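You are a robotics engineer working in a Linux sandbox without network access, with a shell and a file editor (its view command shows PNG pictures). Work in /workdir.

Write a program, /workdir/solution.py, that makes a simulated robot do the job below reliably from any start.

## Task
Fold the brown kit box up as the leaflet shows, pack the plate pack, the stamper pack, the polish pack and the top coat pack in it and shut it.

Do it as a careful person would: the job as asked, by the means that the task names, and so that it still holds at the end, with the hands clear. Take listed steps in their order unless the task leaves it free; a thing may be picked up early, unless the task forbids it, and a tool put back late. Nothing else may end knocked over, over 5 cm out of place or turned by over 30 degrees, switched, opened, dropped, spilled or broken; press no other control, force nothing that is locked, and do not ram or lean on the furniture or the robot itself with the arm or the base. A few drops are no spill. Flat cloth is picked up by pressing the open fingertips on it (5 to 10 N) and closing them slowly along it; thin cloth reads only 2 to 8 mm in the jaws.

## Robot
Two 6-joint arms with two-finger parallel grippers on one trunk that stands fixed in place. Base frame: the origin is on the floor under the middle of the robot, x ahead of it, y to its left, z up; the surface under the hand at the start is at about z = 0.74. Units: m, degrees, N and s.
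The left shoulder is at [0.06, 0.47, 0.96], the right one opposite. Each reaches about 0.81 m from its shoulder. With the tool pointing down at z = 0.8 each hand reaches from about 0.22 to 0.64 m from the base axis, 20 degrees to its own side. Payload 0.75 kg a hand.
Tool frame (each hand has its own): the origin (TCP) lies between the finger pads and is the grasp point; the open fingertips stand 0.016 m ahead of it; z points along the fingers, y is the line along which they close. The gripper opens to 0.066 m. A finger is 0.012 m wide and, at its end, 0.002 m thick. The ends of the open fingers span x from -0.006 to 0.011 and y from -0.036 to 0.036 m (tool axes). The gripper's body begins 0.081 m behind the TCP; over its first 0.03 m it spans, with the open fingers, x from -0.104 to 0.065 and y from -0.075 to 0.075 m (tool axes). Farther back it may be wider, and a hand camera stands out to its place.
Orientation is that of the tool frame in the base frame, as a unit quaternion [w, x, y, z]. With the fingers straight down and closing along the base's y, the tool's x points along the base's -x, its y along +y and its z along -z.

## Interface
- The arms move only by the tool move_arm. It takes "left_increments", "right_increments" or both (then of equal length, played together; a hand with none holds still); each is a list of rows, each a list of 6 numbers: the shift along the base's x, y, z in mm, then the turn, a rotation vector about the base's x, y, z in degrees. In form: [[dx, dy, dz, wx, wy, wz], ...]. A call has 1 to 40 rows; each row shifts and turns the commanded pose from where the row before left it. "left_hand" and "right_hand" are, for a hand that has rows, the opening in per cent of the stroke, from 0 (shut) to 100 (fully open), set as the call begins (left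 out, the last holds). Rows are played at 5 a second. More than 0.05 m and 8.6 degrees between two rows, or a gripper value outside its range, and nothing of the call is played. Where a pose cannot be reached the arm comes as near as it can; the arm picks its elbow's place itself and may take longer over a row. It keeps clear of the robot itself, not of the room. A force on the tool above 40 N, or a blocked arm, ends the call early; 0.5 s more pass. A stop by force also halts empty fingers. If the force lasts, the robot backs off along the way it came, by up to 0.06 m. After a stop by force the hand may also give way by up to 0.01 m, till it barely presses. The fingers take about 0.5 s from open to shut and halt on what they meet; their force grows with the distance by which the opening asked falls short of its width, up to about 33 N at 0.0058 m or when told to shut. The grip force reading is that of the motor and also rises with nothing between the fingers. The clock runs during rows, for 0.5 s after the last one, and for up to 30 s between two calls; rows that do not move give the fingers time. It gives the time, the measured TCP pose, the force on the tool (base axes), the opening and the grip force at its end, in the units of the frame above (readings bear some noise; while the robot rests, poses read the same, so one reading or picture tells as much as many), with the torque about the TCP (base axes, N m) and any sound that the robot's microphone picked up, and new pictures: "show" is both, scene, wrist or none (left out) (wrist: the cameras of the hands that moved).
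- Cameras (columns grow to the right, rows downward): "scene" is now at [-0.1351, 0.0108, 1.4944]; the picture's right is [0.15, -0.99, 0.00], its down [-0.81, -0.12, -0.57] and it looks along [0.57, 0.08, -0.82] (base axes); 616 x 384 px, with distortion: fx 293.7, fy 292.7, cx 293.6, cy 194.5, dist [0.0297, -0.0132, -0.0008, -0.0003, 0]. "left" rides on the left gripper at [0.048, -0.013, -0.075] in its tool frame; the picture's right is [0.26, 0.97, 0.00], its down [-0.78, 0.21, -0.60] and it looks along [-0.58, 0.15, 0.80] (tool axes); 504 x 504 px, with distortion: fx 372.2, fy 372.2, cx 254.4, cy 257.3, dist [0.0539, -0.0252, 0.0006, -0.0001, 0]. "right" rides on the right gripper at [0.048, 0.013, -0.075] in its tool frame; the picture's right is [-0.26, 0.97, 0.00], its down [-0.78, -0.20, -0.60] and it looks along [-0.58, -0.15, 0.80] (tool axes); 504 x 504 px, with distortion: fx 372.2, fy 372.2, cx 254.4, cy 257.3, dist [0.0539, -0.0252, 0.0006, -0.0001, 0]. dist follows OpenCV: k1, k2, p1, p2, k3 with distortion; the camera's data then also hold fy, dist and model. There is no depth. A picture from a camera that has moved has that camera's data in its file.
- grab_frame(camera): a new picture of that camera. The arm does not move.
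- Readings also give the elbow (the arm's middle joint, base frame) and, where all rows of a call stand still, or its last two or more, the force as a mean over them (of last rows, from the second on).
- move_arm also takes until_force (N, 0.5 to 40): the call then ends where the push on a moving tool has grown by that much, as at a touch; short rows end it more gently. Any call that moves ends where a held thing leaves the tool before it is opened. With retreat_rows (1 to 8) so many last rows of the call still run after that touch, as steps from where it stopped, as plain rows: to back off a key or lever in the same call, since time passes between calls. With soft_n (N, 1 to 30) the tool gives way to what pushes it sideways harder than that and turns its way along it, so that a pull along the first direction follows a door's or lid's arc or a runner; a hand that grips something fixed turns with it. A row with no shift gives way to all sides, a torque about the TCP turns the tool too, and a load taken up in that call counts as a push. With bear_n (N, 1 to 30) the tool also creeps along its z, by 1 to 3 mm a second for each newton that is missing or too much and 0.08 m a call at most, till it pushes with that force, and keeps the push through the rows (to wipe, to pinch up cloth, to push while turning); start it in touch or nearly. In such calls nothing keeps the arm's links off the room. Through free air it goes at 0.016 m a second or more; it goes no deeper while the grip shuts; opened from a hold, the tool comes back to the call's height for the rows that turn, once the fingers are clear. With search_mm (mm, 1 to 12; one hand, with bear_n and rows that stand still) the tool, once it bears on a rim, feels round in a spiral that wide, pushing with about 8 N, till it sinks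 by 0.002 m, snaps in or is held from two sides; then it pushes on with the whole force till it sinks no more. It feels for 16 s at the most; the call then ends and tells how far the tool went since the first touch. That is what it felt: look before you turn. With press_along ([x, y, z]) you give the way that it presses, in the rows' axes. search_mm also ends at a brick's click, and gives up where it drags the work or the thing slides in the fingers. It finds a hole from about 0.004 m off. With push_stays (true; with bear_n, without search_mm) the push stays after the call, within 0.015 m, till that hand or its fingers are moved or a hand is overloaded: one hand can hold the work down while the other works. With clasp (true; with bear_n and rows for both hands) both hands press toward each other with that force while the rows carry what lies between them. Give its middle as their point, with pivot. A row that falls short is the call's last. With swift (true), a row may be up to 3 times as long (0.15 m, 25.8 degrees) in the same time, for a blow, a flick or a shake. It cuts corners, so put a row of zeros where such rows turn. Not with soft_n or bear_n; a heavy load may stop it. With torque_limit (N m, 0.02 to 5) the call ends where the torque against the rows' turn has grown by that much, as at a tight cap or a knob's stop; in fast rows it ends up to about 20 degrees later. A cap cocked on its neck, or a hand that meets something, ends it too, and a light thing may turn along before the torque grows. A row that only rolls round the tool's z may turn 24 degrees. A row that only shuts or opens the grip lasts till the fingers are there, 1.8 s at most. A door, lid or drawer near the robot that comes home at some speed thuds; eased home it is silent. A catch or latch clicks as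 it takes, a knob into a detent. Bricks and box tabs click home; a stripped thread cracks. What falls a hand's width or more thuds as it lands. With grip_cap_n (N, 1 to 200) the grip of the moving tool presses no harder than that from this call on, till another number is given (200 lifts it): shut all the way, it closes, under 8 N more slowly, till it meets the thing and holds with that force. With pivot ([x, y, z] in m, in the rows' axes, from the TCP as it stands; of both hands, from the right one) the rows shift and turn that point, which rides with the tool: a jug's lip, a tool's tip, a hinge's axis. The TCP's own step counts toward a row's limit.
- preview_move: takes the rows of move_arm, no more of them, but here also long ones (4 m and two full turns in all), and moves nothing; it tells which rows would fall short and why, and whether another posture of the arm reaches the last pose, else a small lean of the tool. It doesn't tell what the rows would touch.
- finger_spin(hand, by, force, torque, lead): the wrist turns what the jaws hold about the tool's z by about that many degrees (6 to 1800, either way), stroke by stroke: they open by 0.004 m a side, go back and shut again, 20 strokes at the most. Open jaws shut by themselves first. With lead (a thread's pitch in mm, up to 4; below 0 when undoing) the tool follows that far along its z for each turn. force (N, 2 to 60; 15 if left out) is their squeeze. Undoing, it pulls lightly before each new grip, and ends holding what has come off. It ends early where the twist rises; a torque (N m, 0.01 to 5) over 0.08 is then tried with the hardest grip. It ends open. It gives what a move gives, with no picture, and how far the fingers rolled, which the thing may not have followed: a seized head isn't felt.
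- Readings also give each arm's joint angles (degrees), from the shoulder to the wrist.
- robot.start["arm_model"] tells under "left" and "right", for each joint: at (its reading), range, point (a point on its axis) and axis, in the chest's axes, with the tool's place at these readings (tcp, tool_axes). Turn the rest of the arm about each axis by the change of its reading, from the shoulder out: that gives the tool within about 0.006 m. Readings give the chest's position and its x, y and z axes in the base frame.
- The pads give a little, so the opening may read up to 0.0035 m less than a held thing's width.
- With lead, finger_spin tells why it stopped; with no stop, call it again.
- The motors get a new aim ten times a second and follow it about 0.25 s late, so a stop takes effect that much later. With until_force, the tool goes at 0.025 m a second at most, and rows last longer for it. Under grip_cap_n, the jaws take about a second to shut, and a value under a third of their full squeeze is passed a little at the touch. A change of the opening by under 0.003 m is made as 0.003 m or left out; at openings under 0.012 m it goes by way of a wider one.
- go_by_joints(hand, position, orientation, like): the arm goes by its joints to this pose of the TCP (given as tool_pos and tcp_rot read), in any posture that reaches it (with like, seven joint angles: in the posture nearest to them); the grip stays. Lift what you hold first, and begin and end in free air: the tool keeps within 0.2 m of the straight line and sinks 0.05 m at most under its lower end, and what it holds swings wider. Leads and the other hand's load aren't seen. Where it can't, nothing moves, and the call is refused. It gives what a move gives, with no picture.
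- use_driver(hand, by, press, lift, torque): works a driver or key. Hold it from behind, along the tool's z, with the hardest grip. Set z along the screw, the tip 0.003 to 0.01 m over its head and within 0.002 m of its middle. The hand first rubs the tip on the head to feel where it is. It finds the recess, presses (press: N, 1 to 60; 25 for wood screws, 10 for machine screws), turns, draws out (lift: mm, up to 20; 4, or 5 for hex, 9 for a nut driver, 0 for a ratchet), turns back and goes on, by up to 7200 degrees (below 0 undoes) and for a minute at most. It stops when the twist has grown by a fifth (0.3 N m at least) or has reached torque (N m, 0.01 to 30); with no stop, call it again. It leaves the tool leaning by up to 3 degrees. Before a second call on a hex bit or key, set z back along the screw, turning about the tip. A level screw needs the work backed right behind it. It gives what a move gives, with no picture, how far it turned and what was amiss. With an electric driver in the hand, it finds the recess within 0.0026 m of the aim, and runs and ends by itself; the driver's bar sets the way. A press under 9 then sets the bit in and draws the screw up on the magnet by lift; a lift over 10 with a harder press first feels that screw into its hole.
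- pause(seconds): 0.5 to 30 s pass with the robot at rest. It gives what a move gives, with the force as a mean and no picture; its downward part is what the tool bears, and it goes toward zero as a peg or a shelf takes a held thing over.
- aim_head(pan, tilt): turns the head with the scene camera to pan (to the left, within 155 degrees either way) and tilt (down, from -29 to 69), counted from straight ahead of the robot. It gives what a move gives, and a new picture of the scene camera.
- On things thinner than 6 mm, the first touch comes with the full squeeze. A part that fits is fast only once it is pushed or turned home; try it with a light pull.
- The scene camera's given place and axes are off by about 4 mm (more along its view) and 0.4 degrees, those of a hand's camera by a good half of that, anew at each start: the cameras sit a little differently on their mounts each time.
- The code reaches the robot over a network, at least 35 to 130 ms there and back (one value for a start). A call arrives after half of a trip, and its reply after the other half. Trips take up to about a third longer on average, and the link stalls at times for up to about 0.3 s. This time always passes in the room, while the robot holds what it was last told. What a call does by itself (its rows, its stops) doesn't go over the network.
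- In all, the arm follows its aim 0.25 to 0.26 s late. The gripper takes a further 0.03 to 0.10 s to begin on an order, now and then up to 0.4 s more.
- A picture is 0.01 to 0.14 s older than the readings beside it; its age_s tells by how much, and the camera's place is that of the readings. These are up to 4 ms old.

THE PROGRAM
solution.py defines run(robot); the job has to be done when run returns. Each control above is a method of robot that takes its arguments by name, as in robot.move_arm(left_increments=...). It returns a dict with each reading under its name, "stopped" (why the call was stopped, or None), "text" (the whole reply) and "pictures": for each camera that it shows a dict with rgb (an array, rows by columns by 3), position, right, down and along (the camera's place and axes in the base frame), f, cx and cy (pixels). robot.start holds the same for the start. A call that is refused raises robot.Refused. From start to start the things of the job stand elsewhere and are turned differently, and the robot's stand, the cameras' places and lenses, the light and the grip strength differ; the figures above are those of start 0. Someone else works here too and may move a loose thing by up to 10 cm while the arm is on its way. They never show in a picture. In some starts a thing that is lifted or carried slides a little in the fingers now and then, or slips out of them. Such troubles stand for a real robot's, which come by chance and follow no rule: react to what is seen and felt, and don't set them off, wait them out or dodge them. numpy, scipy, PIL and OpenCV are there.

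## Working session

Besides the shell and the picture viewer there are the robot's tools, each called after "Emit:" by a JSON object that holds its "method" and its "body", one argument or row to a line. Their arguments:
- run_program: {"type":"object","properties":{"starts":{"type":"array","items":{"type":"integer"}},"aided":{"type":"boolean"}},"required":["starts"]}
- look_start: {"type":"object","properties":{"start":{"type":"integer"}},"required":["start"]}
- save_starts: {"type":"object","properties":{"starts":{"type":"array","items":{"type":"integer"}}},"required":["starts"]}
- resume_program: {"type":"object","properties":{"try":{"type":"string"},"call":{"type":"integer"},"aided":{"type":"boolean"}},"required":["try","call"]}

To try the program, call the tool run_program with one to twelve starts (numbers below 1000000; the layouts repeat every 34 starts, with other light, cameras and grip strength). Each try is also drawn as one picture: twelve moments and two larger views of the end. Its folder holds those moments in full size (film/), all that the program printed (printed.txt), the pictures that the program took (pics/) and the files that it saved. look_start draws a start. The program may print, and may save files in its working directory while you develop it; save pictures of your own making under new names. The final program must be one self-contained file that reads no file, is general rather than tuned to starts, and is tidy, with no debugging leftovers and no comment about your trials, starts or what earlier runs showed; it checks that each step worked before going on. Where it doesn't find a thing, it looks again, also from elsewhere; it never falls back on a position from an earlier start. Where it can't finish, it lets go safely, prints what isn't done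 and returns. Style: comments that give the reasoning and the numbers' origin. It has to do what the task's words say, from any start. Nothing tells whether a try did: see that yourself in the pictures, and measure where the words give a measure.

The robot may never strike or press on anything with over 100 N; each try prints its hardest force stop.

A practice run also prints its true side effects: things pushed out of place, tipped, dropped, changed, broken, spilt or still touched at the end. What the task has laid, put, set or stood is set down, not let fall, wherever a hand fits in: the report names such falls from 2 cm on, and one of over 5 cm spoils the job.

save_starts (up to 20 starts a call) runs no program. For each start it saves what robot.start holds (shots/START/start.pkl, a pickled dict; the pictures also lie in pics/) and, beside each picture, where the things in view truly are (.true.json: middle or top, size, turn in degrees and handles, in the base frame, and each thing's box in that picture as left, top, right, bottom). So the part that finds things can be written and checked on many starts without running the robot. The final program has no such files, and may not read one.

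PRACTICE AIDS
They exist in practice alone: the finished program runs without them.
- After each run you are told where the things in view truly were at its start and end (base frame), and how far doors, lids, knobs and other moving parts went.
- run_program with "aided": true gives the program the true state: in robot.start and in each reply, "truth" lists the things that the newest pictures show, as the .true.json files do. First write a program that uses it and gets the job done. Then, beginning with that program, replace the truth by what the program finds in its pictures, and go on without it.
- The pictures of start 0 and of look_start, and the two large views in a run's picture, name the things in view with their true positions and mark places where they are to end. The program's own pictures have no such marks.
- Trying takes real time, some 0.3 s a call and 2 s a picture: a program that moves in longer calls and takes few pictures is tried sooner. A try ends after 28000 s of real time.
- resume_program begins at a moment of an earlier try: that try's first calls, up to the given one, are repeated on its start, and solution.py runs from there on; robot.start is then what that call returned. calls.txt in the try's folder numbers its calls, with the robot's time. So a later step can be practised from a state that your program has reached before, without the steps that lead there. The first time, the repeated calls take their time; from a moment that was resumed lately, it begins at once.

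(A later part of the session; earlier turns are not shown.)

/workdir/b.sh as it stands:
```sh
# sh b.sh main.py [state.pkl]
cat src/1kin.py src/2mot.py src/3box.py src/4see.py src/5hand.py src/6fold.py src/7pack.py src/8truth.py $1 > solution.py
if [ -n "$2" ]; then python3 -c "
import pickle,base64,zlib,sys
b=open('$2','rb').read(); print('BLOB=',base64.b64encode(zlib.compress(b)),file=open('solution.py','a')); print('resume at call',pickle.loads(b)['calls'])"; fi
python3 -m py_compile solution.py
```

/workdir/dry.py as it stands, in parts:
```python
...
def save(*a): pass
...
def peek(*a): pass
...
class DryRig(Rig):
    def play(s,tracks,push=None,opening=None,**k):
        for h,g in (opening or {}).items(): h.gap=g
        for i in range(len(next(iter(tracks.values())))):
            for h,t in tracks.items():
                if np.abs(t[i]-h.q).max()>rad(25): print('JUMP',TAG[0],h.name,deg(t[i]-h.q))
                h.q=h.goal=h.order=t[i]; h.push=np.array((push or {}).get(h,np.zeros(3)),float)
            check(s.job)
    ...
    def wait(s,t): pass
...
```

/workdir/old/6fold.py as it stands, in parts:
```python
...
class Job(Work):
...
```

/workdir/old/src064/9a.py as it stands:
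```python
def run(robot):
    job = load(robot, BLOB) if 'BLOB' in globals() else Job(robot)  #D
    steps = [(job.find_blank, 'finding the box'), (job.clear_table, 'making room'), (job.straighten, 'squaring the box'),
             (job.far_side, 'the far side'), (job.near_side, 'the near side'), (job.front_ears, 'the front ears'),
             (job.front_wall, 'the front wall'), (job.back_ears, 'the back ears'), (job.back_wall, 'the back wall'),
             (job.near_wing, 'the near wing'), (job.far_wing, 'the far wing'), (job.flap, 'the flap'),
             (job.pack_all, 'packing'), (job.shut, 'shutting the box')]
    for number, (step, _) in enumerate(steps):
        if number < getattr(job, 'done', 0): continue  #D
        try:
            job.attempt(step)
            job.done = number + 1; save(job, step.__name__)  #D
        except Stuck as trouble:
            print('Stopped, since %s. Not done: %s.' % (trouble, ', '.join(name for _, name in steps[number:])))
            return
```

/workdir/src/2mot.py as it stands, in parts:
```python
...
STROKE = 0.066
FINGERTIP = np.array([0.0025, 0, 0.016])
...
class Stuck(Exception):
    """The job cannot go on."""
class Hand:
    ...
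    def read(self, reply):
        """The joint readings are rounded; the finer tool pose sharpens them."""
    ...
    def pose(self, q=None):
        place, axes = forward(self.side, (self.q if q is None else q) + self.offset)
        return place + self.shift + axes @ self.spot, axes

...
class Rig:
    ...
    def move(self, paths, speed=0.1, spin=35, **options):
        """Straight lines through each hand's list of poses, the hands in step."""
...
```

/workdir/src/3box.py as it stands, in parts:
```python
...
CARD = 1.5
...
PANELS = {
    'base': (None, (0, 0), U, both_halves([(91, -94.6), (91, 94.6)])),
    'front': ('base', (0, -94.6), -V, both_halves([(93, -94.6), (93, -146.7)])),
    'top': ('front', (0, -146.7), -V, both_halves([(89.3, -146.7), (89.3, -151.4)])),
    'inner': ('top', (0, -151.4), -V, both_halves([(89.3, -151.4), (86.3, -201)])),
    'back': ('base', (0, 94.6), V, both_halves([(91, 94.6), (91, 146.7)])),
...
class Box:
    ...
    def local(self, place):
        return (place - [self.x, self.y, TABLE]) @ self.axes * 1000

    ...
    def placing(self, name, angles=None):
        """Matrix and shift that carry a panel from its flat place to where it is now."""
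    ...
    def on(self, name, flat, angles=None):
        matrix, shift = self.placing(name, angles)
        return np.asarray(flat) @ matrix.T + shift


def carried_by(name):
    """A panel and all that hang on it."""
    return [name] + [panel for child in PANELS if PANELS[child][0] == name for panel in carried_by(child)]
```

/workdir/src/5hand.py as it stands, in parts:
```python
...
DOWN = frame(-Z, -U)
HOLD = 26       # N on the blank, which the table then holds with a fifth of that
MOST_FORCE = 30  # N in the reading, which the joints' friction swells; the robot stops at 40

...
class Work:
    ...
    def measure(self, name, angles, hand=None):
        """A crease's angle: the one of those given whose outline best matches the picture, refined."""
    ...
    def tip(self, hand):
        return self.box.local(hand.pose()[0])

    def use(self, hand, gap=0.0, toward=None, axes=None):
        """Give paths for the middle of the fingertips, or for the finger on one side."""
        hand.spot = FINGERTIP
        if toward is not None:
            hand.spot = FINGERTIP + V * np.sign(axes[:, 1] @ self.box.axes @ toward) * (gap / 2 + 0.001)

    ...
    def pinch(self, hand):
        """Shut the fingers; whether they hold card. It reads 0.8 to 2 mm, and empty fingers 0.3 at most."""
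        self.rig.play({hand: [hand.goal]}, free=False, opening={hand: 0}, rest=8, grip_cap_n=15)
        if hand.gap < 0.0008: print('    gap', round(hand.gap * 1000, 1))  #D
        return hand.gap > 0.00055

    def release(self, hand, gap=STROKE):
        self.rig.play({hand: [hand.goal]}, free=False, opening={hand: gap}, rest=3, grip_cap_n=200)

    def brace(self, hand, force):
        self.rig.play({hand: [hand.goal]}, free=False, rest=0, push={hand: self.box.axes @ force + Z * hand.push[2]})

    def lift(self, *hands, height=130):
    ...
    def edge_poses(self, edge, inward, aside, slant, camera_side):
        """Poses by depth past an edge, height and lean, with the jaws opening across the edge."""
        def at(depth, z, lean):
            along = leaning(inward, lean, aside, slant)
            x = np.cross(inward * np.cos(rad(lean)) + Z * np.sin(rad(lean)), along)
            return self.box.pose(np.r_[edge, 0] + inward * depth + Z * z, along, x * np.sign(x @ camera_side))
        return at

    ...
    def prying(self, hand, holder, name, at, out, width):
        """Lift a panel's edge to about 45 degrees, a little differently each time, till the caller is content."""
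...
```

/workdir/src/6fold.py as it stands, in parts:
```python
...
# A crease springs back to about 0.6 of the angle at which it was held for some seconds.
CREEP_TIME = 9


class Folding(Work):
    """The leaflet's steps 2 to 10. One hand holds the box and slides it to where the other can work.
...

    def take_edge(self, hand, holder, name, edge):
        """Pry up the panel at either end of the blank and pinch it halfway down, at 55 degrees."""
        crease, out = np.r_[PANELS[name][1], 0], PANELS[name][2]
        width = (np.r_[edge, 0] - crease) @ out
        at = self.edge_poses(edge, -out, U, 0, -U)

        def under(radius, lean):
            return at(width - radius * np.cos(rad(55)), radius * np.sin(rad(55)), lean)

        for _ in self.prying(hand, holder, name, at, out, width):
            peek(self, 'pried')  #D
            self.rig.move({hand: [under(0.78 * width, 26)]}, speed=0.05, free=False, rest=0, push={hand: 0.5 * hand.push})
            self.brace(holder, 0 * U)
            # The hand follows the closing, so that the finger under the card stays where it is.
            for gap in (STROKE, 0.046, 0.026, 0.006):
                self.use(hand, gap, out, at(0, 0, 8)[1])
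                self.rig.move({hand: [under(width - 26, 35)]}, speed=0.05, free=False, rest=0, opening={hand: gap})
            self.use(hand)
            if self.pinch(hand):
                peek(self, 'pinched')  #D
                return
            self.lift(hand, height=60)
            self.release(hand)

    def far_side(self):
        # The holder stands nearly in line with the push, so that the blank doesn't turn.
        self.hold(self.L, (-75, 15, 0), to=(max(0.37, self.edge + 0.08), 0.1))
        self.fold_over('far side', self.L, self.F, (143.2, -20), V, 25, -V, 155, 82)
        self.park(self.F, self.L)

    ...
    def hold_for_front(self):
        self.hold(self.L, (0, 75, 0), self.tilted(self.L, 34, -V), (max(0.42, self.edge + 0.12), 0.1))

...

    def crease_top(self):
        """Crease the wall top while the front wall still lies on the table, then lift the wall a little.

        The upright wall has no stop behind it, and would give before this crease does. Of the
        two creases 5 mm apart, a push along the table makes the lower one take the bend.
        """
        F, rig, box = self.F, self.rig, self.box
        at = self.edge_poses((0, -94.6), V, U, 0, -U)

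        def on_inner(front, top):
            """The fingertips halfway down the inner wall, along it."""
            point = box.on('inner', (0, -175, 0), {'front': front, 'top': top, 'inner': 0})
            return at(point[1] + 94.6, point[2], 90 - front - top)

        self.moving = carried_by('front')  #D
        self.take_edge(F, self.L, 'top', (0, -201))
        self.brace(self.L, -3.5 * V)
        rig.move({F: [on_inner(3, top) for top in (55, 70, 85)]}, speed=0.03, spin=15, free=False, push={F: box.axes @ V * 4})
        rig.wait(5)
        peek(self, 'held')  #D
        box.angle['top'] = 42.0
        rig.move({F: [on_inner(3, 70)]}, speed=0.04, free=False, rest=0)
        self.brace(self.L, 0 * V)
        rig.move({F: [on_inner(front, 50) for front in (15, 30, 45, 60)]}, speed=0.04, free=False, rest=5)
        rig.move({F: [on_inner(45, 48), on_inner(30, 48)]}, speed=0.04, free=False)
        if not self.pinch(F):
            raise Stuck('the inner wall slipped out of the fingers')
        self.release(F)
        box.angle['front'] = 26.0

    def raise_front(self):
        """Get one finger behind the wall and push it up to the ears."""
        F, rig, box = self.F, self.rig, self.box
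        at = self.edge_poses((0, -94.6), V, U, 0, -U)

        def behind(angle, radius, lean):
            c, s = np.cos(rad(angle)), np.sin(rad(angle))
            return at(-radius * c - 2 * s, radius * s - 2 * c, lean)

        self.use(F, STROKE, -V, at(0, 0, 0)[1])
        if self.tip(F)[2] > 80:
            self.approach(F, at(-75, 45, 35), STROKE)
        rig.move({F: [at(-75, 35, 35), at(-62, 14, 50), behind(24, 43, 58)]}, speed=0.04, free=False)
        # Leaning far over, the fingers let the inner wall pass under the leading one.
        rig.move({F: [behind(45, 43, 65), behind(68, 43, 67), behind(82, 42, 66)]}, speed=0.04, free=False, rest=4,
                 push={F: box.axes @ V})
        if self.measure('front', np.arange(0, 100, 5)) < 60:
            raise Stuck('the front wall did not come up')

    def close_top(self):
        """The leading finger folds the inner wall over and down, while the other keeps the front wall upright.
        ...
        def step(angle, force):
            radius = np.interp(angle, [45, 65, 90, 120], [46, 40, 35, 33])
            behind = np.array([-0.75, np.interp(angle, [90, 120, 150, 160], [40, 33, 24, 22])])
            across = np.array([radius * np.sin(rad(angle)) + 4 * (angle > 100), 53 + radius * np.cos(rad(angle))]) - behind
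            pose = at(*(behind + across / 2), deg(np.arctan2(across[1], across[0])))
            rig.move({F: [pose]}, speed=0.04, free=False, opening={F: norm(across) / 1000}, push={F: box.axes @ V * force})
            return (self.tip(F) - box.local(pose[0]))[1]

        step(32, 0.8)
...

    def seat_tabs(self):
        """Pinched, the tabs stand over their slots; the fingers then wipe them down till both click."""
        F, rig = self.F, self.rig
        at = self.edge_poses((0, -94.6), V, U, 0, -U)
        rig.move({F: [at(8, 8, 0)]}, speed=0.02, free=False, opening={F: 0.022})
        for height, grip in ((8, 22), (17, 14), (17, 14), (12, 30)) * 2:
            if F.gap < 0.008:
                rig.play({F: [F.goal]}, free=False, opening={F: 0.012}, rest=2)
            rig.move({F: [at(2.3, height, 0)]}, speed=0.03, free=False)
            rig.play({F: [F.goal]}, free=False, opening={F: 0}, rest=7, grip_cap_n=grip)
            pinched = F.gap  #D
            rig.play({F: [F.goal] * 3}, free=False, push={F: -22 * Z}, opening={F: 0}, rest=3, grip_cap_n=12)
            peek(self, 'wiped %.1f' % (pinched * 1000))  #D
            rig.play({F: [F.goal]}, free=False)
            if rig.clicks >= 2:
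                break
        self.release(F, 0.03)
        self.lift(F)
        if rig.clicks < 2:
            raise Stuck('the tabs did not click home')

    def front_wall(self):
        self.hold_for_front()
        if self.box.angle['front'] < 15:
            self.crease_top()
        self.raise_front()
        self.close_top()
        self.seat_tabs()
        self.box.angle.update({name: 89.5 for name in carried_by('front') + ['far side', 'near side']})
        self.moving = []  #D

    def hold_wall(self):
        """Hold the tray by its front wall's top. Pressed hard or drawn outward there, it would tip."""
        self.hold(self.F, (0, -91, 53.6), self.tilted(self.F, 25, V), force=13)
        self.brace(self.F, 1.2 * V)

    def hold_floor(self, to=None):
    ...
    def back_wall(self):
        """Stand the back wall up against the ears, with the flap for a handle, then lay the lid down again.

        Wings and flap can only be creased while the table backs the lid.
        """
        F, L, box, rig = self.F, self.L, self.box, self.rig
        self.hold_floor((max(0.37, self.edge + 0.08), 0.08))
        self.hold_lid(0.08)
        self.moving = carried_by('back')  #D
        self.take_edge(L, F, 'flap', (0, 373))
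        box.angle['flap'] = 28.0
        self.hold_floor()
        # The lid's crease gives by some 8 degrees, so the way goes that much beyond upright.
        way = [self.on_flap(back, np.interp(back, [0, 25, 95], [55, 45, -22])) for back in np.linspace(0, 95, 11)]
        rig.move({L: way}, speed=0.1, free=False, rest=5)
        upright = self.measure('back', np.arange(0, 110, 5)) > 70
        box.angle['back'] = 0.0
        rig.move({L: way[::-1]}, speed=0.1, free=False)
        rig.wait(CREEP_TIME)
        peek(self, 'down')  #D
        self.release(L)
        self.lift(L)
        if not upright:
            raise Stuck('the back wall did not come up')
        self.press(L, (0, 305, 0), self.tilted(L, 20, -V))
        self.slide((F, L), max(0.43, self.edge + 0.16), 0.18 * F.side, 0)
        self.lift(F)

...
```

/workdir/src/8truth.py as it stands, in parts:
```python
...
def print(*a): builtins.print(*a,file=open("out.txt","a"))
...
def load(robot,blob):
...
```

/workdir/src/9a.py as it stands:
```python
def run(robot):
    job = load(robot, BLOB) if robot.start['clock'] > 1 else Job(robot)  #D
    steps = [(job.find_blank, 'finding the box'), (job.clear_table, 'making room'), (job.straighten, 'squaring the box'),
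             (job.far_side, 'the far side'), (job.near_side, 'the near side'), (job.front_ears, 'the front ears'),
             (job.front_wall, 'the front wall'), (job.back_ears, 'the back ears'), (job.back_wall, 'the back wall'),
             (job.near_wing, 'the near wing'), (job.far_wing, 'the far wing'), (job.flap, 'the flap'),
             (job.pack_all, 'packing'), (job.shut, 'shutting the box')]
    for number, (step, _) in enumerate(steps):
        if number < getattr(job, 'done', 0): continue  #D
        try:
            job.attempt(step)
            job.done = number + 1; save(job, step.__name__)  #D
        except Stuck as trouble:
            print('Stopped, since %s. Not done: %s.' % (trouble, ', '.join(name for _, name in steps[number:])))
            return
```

```bash
cd /workdir && awk '/SAVE front_wall/{f=1} f{print}' runs/067_start11/out.txt | cut -c1-170 | head -50; for s in 0 7 20; do echo == $s; awk '/SAVE front_wall/{f=1} f{print}' runs/067_start$s/out.txt | grep -v "left the tool" | cut -c1-120 | awk '/SAVE back_wall/{print; exit} {print}'; done
```

```text
438 615s SAVE front_wall front=90 top=90/87 inner=90/92 fs=90 ns=90
    472 stopped in row 5 (right hand): the held thing left the tool; the commanded pose is now the measured one
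    gap 0.0
STUCK the far back ear slipped out of the fingers
481 stuck lid=0/-4? fbe=0/68 | 433 4 -23 / 415 -5 -24
    gap 0.0
STUCK the far back ear slipped out of the fingers
540 stuck fbe=0/103 | 422 3 -17 / 400 -5 -16 t1
    gap 0.0
STUCK the far back ear slipped out of the fingers
600 stuck lid=0/-1? | 419 6 -12 / 397 2 -12
Stopped, since the far back ear slipped out of the fingers. Not done: the back ears, the back wall, the near wing, the far wing, the flap, packing, shutting the box.
== 0
468 658s SAVE front_wall front=90 top=90/88 inner=90/92 fs=90 ns=90
504 ear fbe=90/92 | 400 -26 -1 / 388 -29 -2
517 ear nbe=90/94 | 400 -26 -1 / 388 -29 -1
522 770s SAVE back_ears  | 400 -26 -1 / 387 -29 -2
574 pried  | 371 -77 -0 / 358 -82 -1
    gap 0.0
608 pried flap=0/53 | 369 -78 -0 / 357 -83 -1
    gap 0.6
616 pinched flap=0/55 | 369 -78 -0 / 357 -84 -1
629 measured back back=91/86? lid=0/10 flap=28/-22 | 367 -78 -1 / 356 -86 -1
632 down back=0 lid=0 flap=28/54 | 367 -78 -1 / 356 -87 -1
648 938s SAVE back_wall flap=28/23 | 425 -177 -0 / 413 -180 -1
== 7
481 686s SAVE front_wall front=90 top=90/87 inner=90/92 fs=90 ns=90
523 ear fbe=90/93 | 396 24 3 / 390 16 5
535 ear nbe=90/95 | 396 24 3 / 389 16 4
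540 802s SAVE back_ears 
594 pried  | 368 80 -1 / 361 78 -1
    gap 0.0
633 pried  | 366 81 -1 / 358 80 0
    gap 0.0
671 pried flap=0/59 | 364 83 -0 / 357 81 0
679 pinched flap=0/53
690 measured back back=91/86? lid=0/10 flap=28/-22 | 366 82 -1 / 358 81 0
693 down back=0 lid=0 flap=28/49
709 1013s SAVE back_wall flap=28/21 | 427 173 0 / 418 168 0
== 20
563 818s SAVE front_wall front=90 top=90/87 inner=90/92 fs=90 ns=90
603 ear fbe=90/98 | 398 -22 -2 / 390 -19 -2
614 ear nbe=90/93 | 398 -22 -2 / 389 -19 -2
619 935s SAVE back_ears  | 398 -22 -2 / 388 -19 -2
671 pried  | 370 -80 -2 / 362 -81 -2
    gap 0.0
710 pried  | 368 -81 -2 / 361 -81 -3
    gap 0.0
753 pried  | 366 -81 -3 / 358 -83 -4
    gap 0.0
793 pried flap=0/4 | 364 -83 -4 / 358 -83 -4
    gap 0.0
831 pried flap=0/60 | 364 -83 -4 / 356 -84 -4
839 pinched flap=0/54
852 measured back back=90/86 lid=0/10 flap=28/-22 | 364 -85 -4 / 355 -85 -4
855 down back=0/86? lid=0 flap=28/52
878 1264s SAVE back_wall flap=28/22 | 430 -177 -1 / 422 -174 -1
```

```bash
cd /workdir && mkdir -p old/src067 && cp src/[1-9]*.py old/src067/ && python3 - <<'E'
import re
s=open('src/6fold.py').read()
a=s.index("    def take_edge(");b=s.index("    def far_side(")
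s=s[:a]+'''    def take_edge(self, hand, holder, name, edge, height, lean):
        """Pry up the panel at either end of the blank and pinch it, 25 mm or so from its edge, at this height and lean."""
        out = PANELS[name][2]
        at = self.edge_poses(edge, -out, U, 0, -U)
        for _ in self.prying(hand, holder, name, at, out, (edge - np.array(PANELS[name][1])) @ out[:2]):
            peek(self, 'pried')  #D
            self.rig.move({hand: [at(26, 29, 26)]}, speed=0.05, free=False, rest=0, push={hand: 0.5 * hand.push})
            self.brace(holder, 0 * U)
            # The hand follows the closing, so that the finger under the card stays where it is.
            for gap in (STROKE, 0.046, 0.026, 0.006):
                self.use(hand, gap, out, at(0, 0, 8)[1])
                self.rig.move({hand: [at(32, height, lean)]}, speed=0.05, free=False, rest=0, opening={hand: gap})
            self.use(hand)
            if self.pinch(hand):
                peek(self, 'pinched')  #D
                return
            self.lift(hand, height=60)
            self.release(hand)

'''+s[b:]
s=s.replace("self.take_edge(L, F, 'flap', (0, 373))","self.take_edge(L, F, 'flap', (0, 373), 16, 35)")
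a=s.index("    def crease_top(");b=s.index("    def raise_front(")
s=s[:a]+'''    def crease_top(self):
        """Crease the wall top while the front wall still lies on the table, then lift the wall a little.

        The upright wall has no stop behind it, and would give before this crease does. Of the
        two creases 5 mm apart, a push along the table makes the lower one take the bend.
        """
        F, rig, box = self.F, self.rig, self.box
        at = self.edge_poses((0, 0), V, U, 0, -U)
        self.moving = carried_by('front')  #D
        self.take_edge(F, self.L, 'top', (0, -201), 24, 52)
        # The front wall has come up by as much as lays the inner wall between the fingertips.
        placings = [box.placing('inner', {'front': front, 'top': 28 - front, 'inner': 10}) for front in range(25)]
        held = min(((self.tip(F) - shift) @ matrix for matrix, shift in placings), key=lambda flat: abs(flat[2] - CARD / 2))
        print('    held', held)  #D

        def carry(front, top, inner):
            return at(*box.on('inner', held, {'front': front, 'top': top, 'inner': inner})[1:], 90 - front - top - inner)

        self.brace(self.L, -3.5 * V)
        rig.move({F: [carry(8, top, 10) for top in (25, 40, 56, 74)]}, speed=0.03, spin=15, free=False, push={F: box.axes @ V * 4})
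        rig.wait(CREEP_TIME - 2)
        peek(self, 'held')  #D
        box.angle['top'] = 42.0
        rig.move({F: [carry(8, 55, 5)]}, speed=0.04, free=False, rest=0)
        self.brace(self.L, 0 * V)
        rig.move({F: [carry(front, 45, 3) for front in (18, 32, 45, 58)]}, speed=0.04, free=False, rest=8)
        peek(self, 'lifted')  #D
        rig.move({F: [carry(44, 42, 3), carry(30, 42, 3)]}, speed=0.04, free=False)
        if not self.pinch(F):
            raise Stuck('the inner wall slipped out of the fingers')
        self.release(F)
        peek(self, 'dropped')  #D
        box.angle['front'] = 26.0

'''+s[b:]
s=s.replace("        at = self.edge_poses((0, -94.6), V, U, 0, -U)\n\n        def behind","        at = self.edge_poses(SEAT, V, U, 0, -U)\n\n        def behind")
s=s.replace("        at = self.edge_poses((0, -94.6), V, U, 0, -U)\n        self.use(F)\n","        at = self.edge_poses(SEAT, V, U, 0, -U)\n        self.use(F)\n")
s=s.replace("rig.move({F: [at(-75, 35, 35), at(-62","rig.move({F: [at(-75, 45, 35), at(-62")
s=s.replace('''            return (self.tip(F) - box.local(pose[0]))[1]
''','''            miss = self.tip(F) - box.local(pose[0])
            if miss[2] > 12:
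                raise Stuck('the inner wall does not go down')
            return miss[1]
''')
a=s.index("    def seat_tabs(");b=s.index("    def hold_wall(")
s=s[:a]+'''    def seat_tabs(self):
        """Pinched low, the tabs stand over their slots. The hand then tilts till its body presses the wall top down."""
        F, rig, box = self.F, self.rig, self.box
        at = self.edge_poses(SEAT, V, U, 0, -U)
        rig.move({F: [at(8, 11, 0)]}, speed=0.02, free=False, opening={F: 0.022})
        rig.move({F: [at(2.3, 11, 0)]}, speed=0.03, free=False)
        rig.play({F: [F.goal]}, free=False, opening={F: 0}, rest=7, grip_cap_n=18)
        peek(self, 'pinched %.1f' % (F.gap * 1000))  #D
        for slant in (0, 20, 22, 24, 26, 28, 30, 32, 34):
            rig.move({F: [self.edge_poses(SEAT, V, -U, slant, -U)(2.3, 11, 0)]}, spin=15, free=False, opening={F: 0}, grip_cap_n=6, rest=2)
            p, a = F.pose()
            peek(self, 'slant %d tip %s heel %s F%.0f gap %.1f' % (slant, self.tip(F), box.local(p + a @ (HEEL - FINGERTIP)), F.force, F.gap * 1000))
            if F.force > 24 or self.tip(F)[2] > 18: break
        F.spot = HEEL
        for force in (8, 14, 20):
            rig.play({F: [F.goal] * 2}, free=False, push={F: -force * Z}, rest=4)
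            peek(self, 'press %d heel %s F%.0f gap %.1f' % (force, self.tip(F), F.force, F.gap * 1000))
            if F.force > 28: break
        rig.play({F: [F.goal]}, free=False)
        self.use(F)
        self.release(F, 0.03)
        self.lift(F)

    def front_wall(self):
        self.hold_for_front()
        if self.box.angle['front'] < 15:
            self.crease_top()
            save(self, 'creased')  #D
        self.raise_front()
        self.close_top()
        save(self, 'closed')  #D
        self.seat_tabs()
        self.box.angle.update({name: 89.5 for name in carried_by('front') + ['far side', 'near side']})
        self.moving = []  #D

'''+s[b:]
s=s.replace("CREEP_TIME = 9\n","CREEP_TIME = 9\nHEEL = np.array([-0.104, 0, -0.081])    # the corner of the gripper's body, in tool axes\nSEAT = (-62, -94.6)     # where on the front wall's crease the fingers work, so that the heel comes down within its length\n")
open('src/6fold.py','w').write(s)
s=open('src/5hand.py').read()
s=s.replace("HOLD = 26 ","HOLD = 23 ").replace("MOST_FORCE = 30 ","MOST_FORCE = 28 ").replace("hand.gap > 0.00055","hand.gap > 0.00045").replace("It reads 0.8 to 2 mm","It reads 0.6 to 2 mm")
open('src/5hand.py','w').write(s)
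E
cat > src/9b.py <<'E'
def run(robot):
    job = load(robot, BLOB) if robot.start['clock'] > 1 else Job(robot)
    try:
        job.front_wall(); peek(job,'end'); job.measure('front', np.arange(0, 100, 5))
    except Stuck as e:
        print('STUCK',e); peek(job,'stuck')
E
sh b.sh src/9b.py runs/067_start2/front_ears.pkl
```

```text
resume at call 331
```

```bash
cd /workdir && python3 - <<'E'
s=open('src/9a.py').read()
s=s.replace("        if number < getattr","        if number > 6: return  #D\n        if number < getattr")
open('src/9e.py','w').write(s)
E
sh b.sh src/9e.py
```

```text
(no output)
```

Emit:
{"method": "run_program", "body": {
  "starts": [24,3,25,8],
  "aided": true
}}

```text
start 24: the program ran to its end; ended at 664 s after 480 calls; force stops 0; side effects: kit box is still touched; picture: runs/068_start24/film.png
truly, at the start (base frame, m): brown kit box middle [0.446, 0.152, 0.741], turned 174.0 degrees; plate pack middle [0.383, -0.376, 0.749], turned -108.0 degrees; brown kit box inside top [0.446, 0.151, 0.742], turned 174.0 degrees; stamper pack middle [0.55, -0.259, 0.753], turned 94.0 degrees; polish pack middle [0.333, 0.336, 0.754], turned -109.0 degrees; top coat pack middle [0.502, 0.405, 0.753], turned -18.0 degrees; brown kit box right lid wing middle [0.313, -0.077, 0.741], turned to 0.0 degrees (shut 90.0, open 0.0); brown kit box right side middle [0.329, 0.164, 0.741], turned to -0.0 degrees (shut 90.0, open 0.0); brown kit box lid middle [0.422, -0.085, 0.741], turned to 0.0 degrees (shut 90.0, open 0.0); brown kit box right front ear middle [0.342, 0.285, 0.741], turned to -0.0 degrees (shut 90.0, open 0.0); brown kit box right back ear middle [0.317, 0.045, 0.741], turned to 0.0 degrees (shut 90.0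, open 0.0); brown kit box lid flap middle [0.41, -0.197, 0.741], turned to 0.0 degrees (shut 90.0, open 0.0); brown kit box front wall middle [0.458, 0.272, 0.741], turned to -0.0 degrees (shut 90.0, open 0.0); brown kit box back wall middle [0.434, 0.032, 0.741], turned to -0.0 degrees (shut 90.0, open 0.0); brown kit box wall top middle [0.461, 0.3, 0.741], turned to 0.0 degrees (shut 90.0, open 0.0); brown kit box inner wall middle [0.464, 0.328, 0.741], turned to 0.0 degrees (shut 90.0, open 0.0)
truly, at the end (base frame, m): brown kit box middle [0.416, 0.097, 0.741], turned 178.0 degrees; plate pack middle [0.474, -0.534, 0.749], turned -180.0 degrees; brown kit box inside top [0.416, 0.096, 0.742], turned 178.0 degrees; stamper pack middle [0.337, -0.536, 0.753], turned 0.0 degrees; polish pack middle [0.329, 0.539, 0.753], turned -4.0 degrees; top coat pack middle [0.472, 0.542, 0.753], turned -1.0 degrees; brown kit box back wall middle [0.412, -0.023, 0.741], turned to 0.0 degrees (shut 90.0, open 0.0); brown kit box inner wall middle [0.419, 0.199, 0.796], turned to 48.2 degrees (shut 90.0, open 0.0); brown kit box right back ear middle [0.317, -0.019, 0.766], turned to -0.9 degrees (shut 90.0, open 0.0); brown kit box right front ear middle [0.354, 0.192, 0.77], turned to 88.8 degrees (shut 90.0, open 0.0); brown kit box wall top middle [0.42, 0.223, 0.784], turned to 56.9 degrees (shut 90.0, open 0.0); brown kit box left side middle [0.508, 0.094, 0.767], turned to 87.1 degrees (shut 90.0, open 0.0); brown kit box right side middle [0.322, 0.1, 0.767], turned to 82.7 degrees (shut 90.0, open 0.0); brown kit box front wall middle [0.42, 0.208, 0.761], turned to 51.4 degrees (shut 90.0, open 0.0); brown kit box lid middle [0.408, -0.14, 0.741], turned to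 -0.0 degrees (shut 90.0, open 0.0); brown kit box right lid wing middle [0.3, -0.141, 0.741], turned to 0.1 degrees (shut 90.0, open 0.0)
truly, parts that move: brown kit box right lid wing turns from 90 (shut) to 0 (open) degrees: 0 at the start, 0 to 0.1 on the way, 0.1 at the end; brown kit box right side turns from 90 (shut) to 0 (open) degrees: -0 at the start, -1.1 to 139.6 on the way, 82.7 at the end; brown kit box lid turns from 90 (shut) to 0 (open) degrees: 0 at the start, 0 to 0 on the way, -0 at the end; brown kit box right front ear turns from 90 (shut) to 0 (open) degrees: -0 at the start, -4.1 to 153.3 on the way, 88.8 at the end; brown kit box right back ear turns from 90 (shut) to 0 (open) degrees: 0 at the start, -4 to 0.5 on the way, -0.9 at the end; brown kit box lid flap turns from 90 (shut) to 0 (open) degrees: 0 at the start, 0 to 0 on the way, 0 at the end; brown kit box front wall turns from 90 (shut) to 0 (open) degrees: -0 at the start, -0 to 90.6 on the way, 51.4 at the end; brown kit box back wall turns from 90 (shut) to 0 (open) degrees: -0 at the start, -0 to 0.1 on the way, 0 at the end

start 3: the program ran to its end; ended at 716 s after 537 calls; force stops 0; side effects: kit box is still touched; picture: runs/068_start3/film.png
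truly, at the start (base frame, m): brown kit box middle [0.416, 0.059, 0.741], turned 163.0 degrees; plate pack middle [0.347, -0.395, 0.749], turned 107.0 degrees; brown kit box inside top [0.416, 0.057, 0.742], turned 163.0 degrees; stamper pack middle [0.579, -0.411, 0.753], turned -32.0 degrees; polish pack middle [0.581, 0.299, 0.753], turned -165.0 degrees; top coat pack middle [0.437, 0.38, 0.753], turned 15.0 degrees; brown kit box right front ear middle [0.34, 0.209, 0.741], turned to -0.0 degrees (shut 90.0, open 0.0); brown kit box front wall middle [0.451, 0.174, 0.741], turned to -0.0 degrees (shut 90.0, open 0.0); brown kit box wall top middle [0.46, 0.201, 0.741], turned to -0.0 degrees (shut 90.0, open 0.0); brown kit box inner wall middle [0.468, 0.228, 0.741], turned to -0.0 degrees (shut 90.0, open 0.0); brown kit box lid middle [0.346, -0.169, 0.741], turned to 0.0 degrees (shut 90.0, open 0.0); brown kit box right side middle [0.304, 0.093, 0.741], turned to 0.0 degrees (shut 90.0, open 0.0); brown kit box right lid wing middle [0.242, -0.141, 0.741], turned to 0.0 degrees (shut 90.0, open 0.0); brown kit box back wall middle [0.381, -0.057, 0.741], turned to -0.0 degrees (shut 90.0, open 0.0); brown kit box right back ear middle [0.269, -0.022, 0.741], turned to 0.0 degrees (shut 90.0, open 0.0); brown kit box lid flap middle [0.313, -0.277, 0.741], turned to 0.0 degrees (shut 90.0, open 0.0)
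truly, at the end (base frame, m): brown kit box middle [0.411, 0.092, 0.741], turned -179.0 degrees; plate pack middle [0.332, -0.535, 0.749], turned -179.0 degrees; brown kit box inside top [0.411, 0.091, 0.742], turned -179.0 degrees; stamper pack middle [0.47, -0.537, 0.753], turned 0.0 degrees; polish pack middle [0.339, 0.544, 0.753], turned 180.0 degrees; top coat pack middle [0.477, 0.543, 0.753], turned 0.0 degrees; brown kit box back wall middle [0.412, -0.028, 0.741], turned to 0.3 degrees (shut 90.0, open 0.0); brown kit box wall top middle [0.41, 0.185, 0.793], turned to 86.2 degrees (shut 90.0, open 0.0); brown kit box right back ear middle [0.32, -0.029, 0.767], turned to -0.8 degrees (shut 90.0, open 0.0); brown kit box left side middle [0.502, 0.093, 0.767], turned to 89.2 degrees (shut 90.0, open 0.0); brown kit box right side middle [0.319, 0.091, 0.767], turned to 89.2 degrees (shut 90.0, open 0.0); brown kit box right front ear middle [0.348, 0.184, 0.767], turned to 89.6 degrees (shut 90.0, open 0.0); brown kit box inner wall middle [0.41, 0.182, 0.768], turned to 93.0 degrees (shut 90.0, open 0.0); brown kit box front wall middle [0.41, 0.187, 0.767], turned to 89.5 degrees (shut 90.0, open 0.0); brown kit box lid middle [0.413, -0.145, 0.741], turned to -0.3 degrees (shut 90.0, open 0.0); brown kit box left lid wing middle [0.522, -0.148, 0.741], turned to 0.1 degrees (shut 90.0, open 0.0)
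truly, parts that move: brown kit box right front ear turns from 90 (shut) to 0 (open) degrees: -0 at the start, -4.6 to 149.7 on the way, 89.6 at the end; brown kit box front wall turns from 90 (shut) to 0 (open) degrees: -0 at the start, -0 to 90.7 on the way, 89.5 at the end; brown kit box wall top turns from 90 (shut) to 0 (open) degrees: -0 at the start, -0.1 to 90.7 on the way, 86.2 at the end; brown kit box inner wall turns from 90 (shut) to 0 (open) degrees: -0 at the start, -0 to 106.1 on the way, 93 at the end; brown kit box lid turns from 90 (shut) to 0 (open) degrees: 0 at the start, -0.3 to 0 on the way, -0.3 at the end; brown kit box right side turns from 90 (shut) to 0 (open) degrees: 0 at the start, -2.4 to 139.9 on the way, 89.2 at the end; brown kit box right lid wing turns from 90 (shut) to 0 (open) degrees: 0 at the start, 0 to 0.1 on the way, 0.1 at the end; brown kit box back wall turns from 90 (shut) to 0 (open) degrees: -0 at the start, -0 to 0.3 on the way, 0.3 at the end

start 25: the program ran to its end; ended at 667 s after 486 calls; force stops 0; side effects: kit box is still touched; picture: runs/068_start25/film.png
truly, at the start (base frame, m): brown kit box middle [0.443, -0.032, 0.741], turned -20.0 degrees; plate pack middle [0.415, -0.41, 0.749], turned -152.0 degrees; brown kit box inside top [0.443, -0.031, 0.742], turned -20.0 degrees; stamper pack middle [0.582, -0.423, 0.753], turned -100.0 degrees; polish pack middle [0.318, 0.347, 0.753], turned -50.0 degrees; top coat pack middle [0.424, 0.435, 0.753], turned -32.0 degrees; brown kit box left back ear middle [0.373, 0.12, 0.741], turned to 0.0 degrees (shut 90.0, open 0.0); brown kit box left side middle [0.333, 0.007, 0.741], turned to 0.0 degrees (shut 90.0, open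 0.0); brown kit box inner wall middle [0.384, -0.199, 0.741], turned to -0.0 degrees (shut 90.0, open 0.0); brown kit box wall top middle [0.393, -0.173, 0.741], turned to -0.0 degrees (shut 90.0, open 0.0); brown kit box back wall middle [0.483, 0.081, 0.741], turned to -0.0 degrees (shut 90.0, open 0.0); brown kit box front wall middle [0.403, -0.146, 0.741], turned to -0.0 degrees (shut 90.0, open 0.0); brown kit box left lid wing middle [0.422, 0.232, 0.741], turned to 0.0 degrees (shut 90.0, open 0.0); brown kit box left front ear middle [0.292, -0.108, 0.741], turned to -0.0 degrees (shut 90.0, open 0.0); brown kit box right front ear middle [0.512, -0.186, 0.741], turned to -0.0 degrees (shut 90.0, open 0.0); brown kit box lid middle [0.522, 0.192, 0.741], turned to 0.0 degrees (shut 90.0, open 0.0)
truly, at the end (base frame, m): brown kit box middle [0.407, -0.096, 0.741], turned 1.0 degrees; plate pack middle [0.335, -0.538, 0.749], turned 179.0 degrees; brown kit box inside top [0.407, -0.095, 0.742], turned 1.0 degrees; stamper pack middle [0.475, -0.541, 0.753], turned 179.0 degrees; polish pack middle [0.514, 0.542, 0.753], turned 0.0 degrees; top coat pack middle [0.335, 0.541, 0.753], turned 0.0 degrees; brown kit box back wall middle [0.406, 0.024, 0.741], turned to 0.0 degrees (shut 90.0, open 0.0); brown kit box left back ear middle [0.314, 0.023, 0.767], turned to -0.9 degrees (shut 90.0, open 0.0); brown kit box wall top middle [0.408, -0.189, 0.793], turned to 88.3 degrees (shut 90.0, open 0.0); brown kit box left front ear middle [0.346, -0.189, 0.767], turned to 89.6 degrees (shut 90.0, open 0.0); brown kit box left side middle [0.316, -0.097, 0.767], turned to 89.2 degrees (shut 90.0, open 0.0); brown kit box right side middle [0.499, -0.095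, 0.767], turned to 89.2 degrees (shut 90.0, open 0.0); brown kit box inner wall middle [0.408, -0.186, 0.768], turned to 90.9 degrees (shut 90.0, open 0.0); brown kit box front wall middle [0.408, -0.191, 0.767], turned to 89.5 degrees (shut 90.0, open 0.0); brown kit box lid middle [0.404, 0.141, 0.741], turned to -0.0 degrees (shut 90.0, open 0.0); brown kit box right front ear middle [0.47, -0.188, 0.767], turned to 89.6 degrees (shut 90.0, open 0.0)
truly, parts that move: brown kit box left back ear turns from 90 (shut) to 0 (open) degrees: 0 at the start, -3.9 to 0.1 on the way, -0.9 at the end; brown kit box left side turns from 90 (shut) to 0 (open) degrees: 0 at the start, -0.2 to 139.5 on the way, 89.2 at the end; brown kit box inner wall turns from 90 (shut) to 0 (open) degrees: -0 at the start, -0 to 105.9 on the way, 90.9 at the end; brown kit box wall top turns from 90 (shut) to 0 (open) degrees: -0 at the start, -0 to 92.3 on the way, 88.3 at the end; brown kit box back wall turns from 90 (shut) to 0 (open) degrees: -0 at the start, -0 to 0.2 on the way, 0 at the end; brown kit box front wall turns from 90 (shut) to 0 (open) degrees: -0 at the start, -0 to 90.5 on the way, 89.5 at the end; brown kit box left lid wing turns from 90 (shut) to 0 (open) degrees: 0 at the start, 0 to 0 on the way, 0 at the end; brown kit box left front ear turns from 90 (shut) to 0 (open) degrees: -0 at the start, -3.9 to 145.1 on the way, 89.6 at the end

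start 8: the program ran to its end; ended at 571 s after 381 calls; force stops 1, the hardest at 40 N; side effects: none; picture: runs/068_start8/film.png
truly, at the start (base frame, m): brown kit box middle [0.405, -0.005, 0.741], turned 168.0 degrees; plate pack middle [0.509, -0.352, 0.75], turned -180.0 degrees; brown kit box inside top [0.405, -0.006, 0.742], turned 168.0 degrees; stamper pack middle [0.364, -0.327, 0.755], turned 160.0 degrees; polish pack middle [0.44, 0.286, 0.753], turned 135.0 degrees; top coat pack middle [0.375, 0.421, 0.753], turned -165.0 degrees; brown kit box right front ear middle [0.315, 0.138, 0.741], turned to -0.0 degrees (shut 90.0, open 0.0); brown kit box wall top middle [0.435, 0.141, 0.741], turned to -0.0 degrees (shut 90.0, open 0.0); brown kit box front wall middle [0.43, 0.114, 0.741], turned to -0.0 degrees (shut 90.0, open 0.0); brown kit box inner wall middle [0.441, 0.169, 0.741], turned to -0.0 degrees (shut 90.0, open 0.0); brown kit box right back ear middle [0.267, -0.099, 0.741], turned to 0.0 degrees (shut 90.0, open 0.0); brown kit box right side middle [0.291, 0.019, 0.741], turned to -0.0 degrees (shut 90.0, open 0.0); brown kit box right lid wing middle [0.251, -0.22, 0.741], turned to 0.0 degrees (shut 90.0, open 0.0); brown kit box back wall middle [0.381, -0.123, 0.741], turned to 0.0 degrees (shut 90.0, open 0.0); brown kit box lid middle [0.358, -0.238, 0.741], turned to -0.0 degrees (shut 90.0, open 0.0); brown kit box left front ear middle [0.544, 0.091, 0.741], turned to 0.0 degrees (shut 90.0, open 0.0)
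truly, at the end (base frame, m): brown kit box middle [0.41, 0.093, 0.741], turned -179.0 degrees; plate pack middle [0.476, -0.543, 0.749], turned -180.0 degrees; brown kit box inside top [0.41, 0.092, 0.742], turned -179.0 degrees; stamper pack middle [0.336, -0.541, 0.753], turned -180.0 degrees; polish pack middle [0.465, 0.538, 0.753], turned -180.0 degrees; top coat pack middle [0.345, 0.54, 0.753], turned -180.0 degrees; brown kit box inner wall middle [0.408, 0.27, 0.741], turned to 0.1 degrees (shut 90.0, open 0.0); brown kit box right front ear middle [0.305, 0.214, 0.763], turned to -1.0 degrees (shut 90.0, open 0.0); brown kit box lid flap middle [0.413, -0.258, 0.741], turned to 0.0 degrees (shut 90.0, open 0.0); brown kit box wall top middle [0.409, 0.242, 0.741], turned to -0.1 degrees (shut 90.0, open 0.0); brown kit box front wall middle [0.409, 0.214, 0.741], turned to 0.1 degrees (shut 90.0, open 0.0)
truly, parts that move: brown kit box right front ear turns from 90 (shut) to 0 (open) degrees: -0 at the start, -5 to 0.2 on the way, -1 at the end; brown kit box wall top turns from 90 (shut) to 0 (open) degrees: -0 at the start, -0.1 to -0 on the way, -0.1 at the end; brown kit box front wall turns from 90 (shut) to 0 (open) degrees: -0 at the start, -0 to 0.1 on the way, 0.1 at the end; brown kit box inner wall turns from 90 (shut) to 0 (open) degrees: -0 at the start, -0 to 0.1 on the way, 0.1 at the end; brown kit box right back ear turns from 90 (shut) to 0 (open) degrees: 0 at the start, 0 to 0.1 on the way, 0 at the end; brown kit box right side turns from 90 (shut) to 0 (open) degrees: -0 at the start, -0.2 to 128.5 on the way, 60.2 at the end; brown kit box right lid wing turns from 90 (shut) to 0 (open) degrees: 0 at the start, 0 to 0.1 on the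 way, 0.1 at the end; brown kit box back wall turns from 90 (shut) to 0 (open) degrees: 0 at the start, 0 to 0.1 on the way, -0 at the end
```

```bash
cd /workdir; for s in 24 3 25; do d=runs/068_start$s; echo == $d; awk '/SAVE near_side/{f=1} f{print}' $d/out.txt | grep -v "left the tool" | sed 's/|.*//' | cut -c1-130; done; tail -22 runs/068_start8/out.txt | cut -c1-170
```

```text
== runs/068_start24
322 442s SAVE near_side 
352 ear ffe=90 
367 ear nfe=90 
369 535s SAVE front_ears 
398 pried front=0/22 top=0/12 inner=0/11 
406 pinched front=0/15 
    held [   2.  -170.9    0.8]
410 held front=0/14 top=0/75 inner=0/5 
414 lifted front=0/57 top=42/47 inner=0/2 
418 dropped front=0/27 top=42 
420 604s SAVE creased front=26/27
423 measured front front=85/83 
444 to 160 f-1.5 front=85/89 top=42/100 inner=0/63 fs=82/90 ns=82/90 
446 634s SAVE closed 
450 pinched 14.5 top=42/89 inner=0/78
452 slant 0 tip [-63.  -86.2  13.4] heel [ 43.2 -87.4 110.8] F12 gap 14.7 
454 slant 20 tip [-62.9 -86.1  14.2] heel [ 70.1 -85.7  69.4] F13 gap 14.3 top=42/86 inner=0/82
456 slant 22 tip [-62.6 -85.9  14.6] heel [ 72.2 -85.   65.3] F11 gap 14.3 
458 slant 24 tip [-62.5 -85.9  14.7] heel [ 74.1 -85.4  60.6] F13 gap 14.3 
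460 slant 26 tip [-62.7 -86.2  14.6] heel [ 75.3 -85.8  56.1] F12 gap 14.3 
462 slant 28 tip [-62.5 -86.1  14.7] heel [ 76.9 -86.   51.1] F12 gap 14.3 
464 slant 30 tip [-62.4 -86.   14.9] heel [ 78.1 -85.7  46.9] F13 gap 14.3 
466 slant 32 tip [-62.2 -86.2  15. ] heel [ 79.4 -86.3  41.1] F15 gap 14.0 
468 slant 34 tip [-60.8 -86.1  17.5] heel [ 81.3 -84.9  41.2] F22 gap 14.0  
470 press 8 heel [ 81.5 -85.   41.1] F22 gap 14.0  
472 press 14 heel [ 81.7 -85.   41.2] F25 gap 14.0  
474 press 20 heel [ 81.9 -85.3  41.3] F35 gap 13.8 
480 664s SAVE front_wall front=90/51 top=90/57 inner=90/48 fs=90/87 ns=90/83
== runs/068_start3
337 441s SAVE near_side ns=82/83?
367 ear fs=82/80 ffe=90/91 
383 ear nfe=90/89 
385 536s SAVE front_ears 
410 pried front=0/21 top=0/12 inner=0/11 
418 pinched front=0/11 inner=0/13
    held [   1.6 -171.3    1. ]
422 held front=0/9 top=0/79 inner=0/6 
426 lifted front=0/52 top=42/51 inner=0/2 
430 dropped front=0/24 top=42/44
432 597s SAVE creased front=26/24
435 measured front front=82/78 
STUCK the inner wall does not go down
453 stuck front=82/91 top=42/57 inner=0/71 fs=82/92 ffe=90/99 ns=82/87 nfe=90/93
    464 fit scene 438 0.76 strain 4.8
478 measured front front=80/68 top=42/49 inner=0/35 fs=82/85 ffe=90? ns=82/83 nfe=90/89 
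501 to 160 f-2.0 front=80/89 top=42/82 inner=0/88 fs=82/90 ns=82/90 
503 686s SAVE closed 
507 pinched 5.8 top=42/74 inner=0/106 
509 slant 0 tip [-62.7 -81.2  13.3] heel [ 42.6 -83.2 111.6] F12 gap 6.1 
511 slant 20 tip [-65.2 -81.2  12.9] heel [ 67.6 -81.4  68.6] F10 gap 6.1 
513 slant 22 tip [-65.2 -81.1  12.9] heel [ 69.7 -81.   63.5] F11 gap 6.1 
515 slant 24 tip [-65.4 -81.1  12.9] heel [ 71.  -80.5  59.2] F10 gap 6.1 
517 slant 26 tip [-65.5 -81.   12.9] heel [ 72.2 -80.3  55.3] F10 gap 6.1 
519 slant 28 tip [-65.7 -81.1  12.8] heel [ 73.7 -81.   49. ] F11 gap 6.1 
521 slant 30 tip [-66.  -81.1  12.5] heel [ 74.5 -80.3  44.2] F12 gap 6.1 
523 slant 32 tip [-65.8 -81.1  12.6] heel [ 75.4 -79.9  41.1] F15 gap 6.1 top=42/78 inner=0/103
    524 heard: click, click
525 slant 34 tip [-64.7 -81.   16.2] heel [ 77.3 -78.5  40.5] F21 gap 6.1 front=80/90 top=42/88 inner=0/93 
527 press 8 heel [ 77.7 -78.4  40.3] F21 gap 6.1 
529 press 14 heel [ 77.8 -78.6  40.2] F24 gap 6.1 
531 press 20 heel [ 77.9 -78.3  40.3] F34 gap 6.1 
537 716s SAVE front_wall front=90 top=90/86 inner=90/93 fs=90 ns=90 
== runs/068_start25
324 444s SAVE near_side ns=82?
356 ear fs=82/84 ffe=90 
371 ear nfe=90/86 
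373 539s SAVE front_ears 
402 pried front=0/20 top=0/11 inner=0/11 
410 pinched front=0/13 
    held [   2.5 -171.4    0.8]
414 held front=0/9 top=0/78 inner=0/7 
418 lifted front=0/51 top=42/52 inner=0/2 
422 dropped front=0/24 top=42/44
424 606s SAVE creased front=26/24
427 measured front front=80/77 
450 to 160 f-2.0 front=80/89 top=42/92 inner=0/74 fs=82/89 ns=82/89 nfe=90
452 638s SAVE closed 
456 pinched 5.6 top=42/74 inner=0/106
458 slant 0 tip [-63.3 -87.5  14.1] heel [ 42.5 -89.  111.8] F7 gap 5.9 
460 slant 20 tip [-64.5 -88.3  12.3] heel [ 68.7 -88.3  67.1] F13 gap 5.9 top=42/76 inner=0/104
462 slant 22 tip [-64.7 -88.1  12. ] heel [ 70.3 -87.9  62.2] F12 gap 5.9 
464 slant 24 tip [-64.6 -88.3  11.8] heel [ 72.2 -87.8  57.1] F14 gap 5.9 
466 slant 26 tip [-64.7 -88.2  11.7] heel [ 73.6 -87.9  52. ] F15 gap 5.9 
468 slant 28 tip [-64.6 -88.3  11.7] heel [ 75.1 -87.5  47.1] F14 gap 5.9 
470 slant 30 tip [-64.6 -88.4  11.5] heel [ 75.9 -87.7  43.2] F14 gap 5.9 
    471 heard: click, click
472 slant 32 tip [-63.9 -88.1  12.4] heel [ 77.4 -85.9  40.6] F18 gap 5.9 front=80/90 top=42/88 inner=0/92 
474 slant 34 tip [-62.1 -88.1  16.1] heel [ 79.8 -84.5  40.5] F23 gap 6.3  
476 press 8 heel [ 80.  -84.1  40.3] F21 gap 5.9 
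478 press 14 heel [ 80.1 -84.3  40.1] F25 gap 5.9 
480 press 20 heel [ 80.  -83.9  39.9] F31 gap 5.9  
486 667s SAVE front_wall front=90 top=90/88 inner=90/91 fs=90 ns=90
25 37s SAVE find_blank  | 413 -2 -12 / 405 -5 -12
142 164s SAVE clear_table  | 414 -3 -12 / 405 -5 -12
167 200s SAVE straighten  | 376 98 -1 / 367 95 -1
204 measured far side fs=89/86 | 381 91 -1 / 367 93 -1
209 268s SAVE far_side fs=82/86? | 381 91 -1 / 366 90 -1
261 measured near side fs=82 ns=77/75 | 442 101 -2 / 437 99 0
266 350s SAVE near_side ns=82/75?
296 ear fs=82/85 ffe=90/91 | 418 100 -0 / 408 97 1
    298 stopped in row 3 (left hand): the force on the tool passed its limit at 40 N (the readings are from after the stop); the commanded pose is now the measured one
STUCK the arm fell short (stopped in row 3 (left hand): the force on the tool passed its limit at 40 N (the readings are from after the stop); the commanded pose is now t
301 stuck ns=82/71 | 418 100 -0 / 408 96 1
324 ear  | 415 98 1 / 407 94 1
    gap 0.0
STUCK the near front ear slipped out of the fingers
337 stuck ns=82/60 | 415 98 1 / 408 92 1
360 ear  | 417 97 0 / 410 93 1
    gap 0.0
STUCK the near front ear slipped out of the fingers
371 stuck  | 417 97 0 / 409 92 1
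Stopped, since the near front ear slipped out of the fingers. Not done: the front ears, the front wall, the back ears, the back wall, the near wing, the far wing, the fla
```

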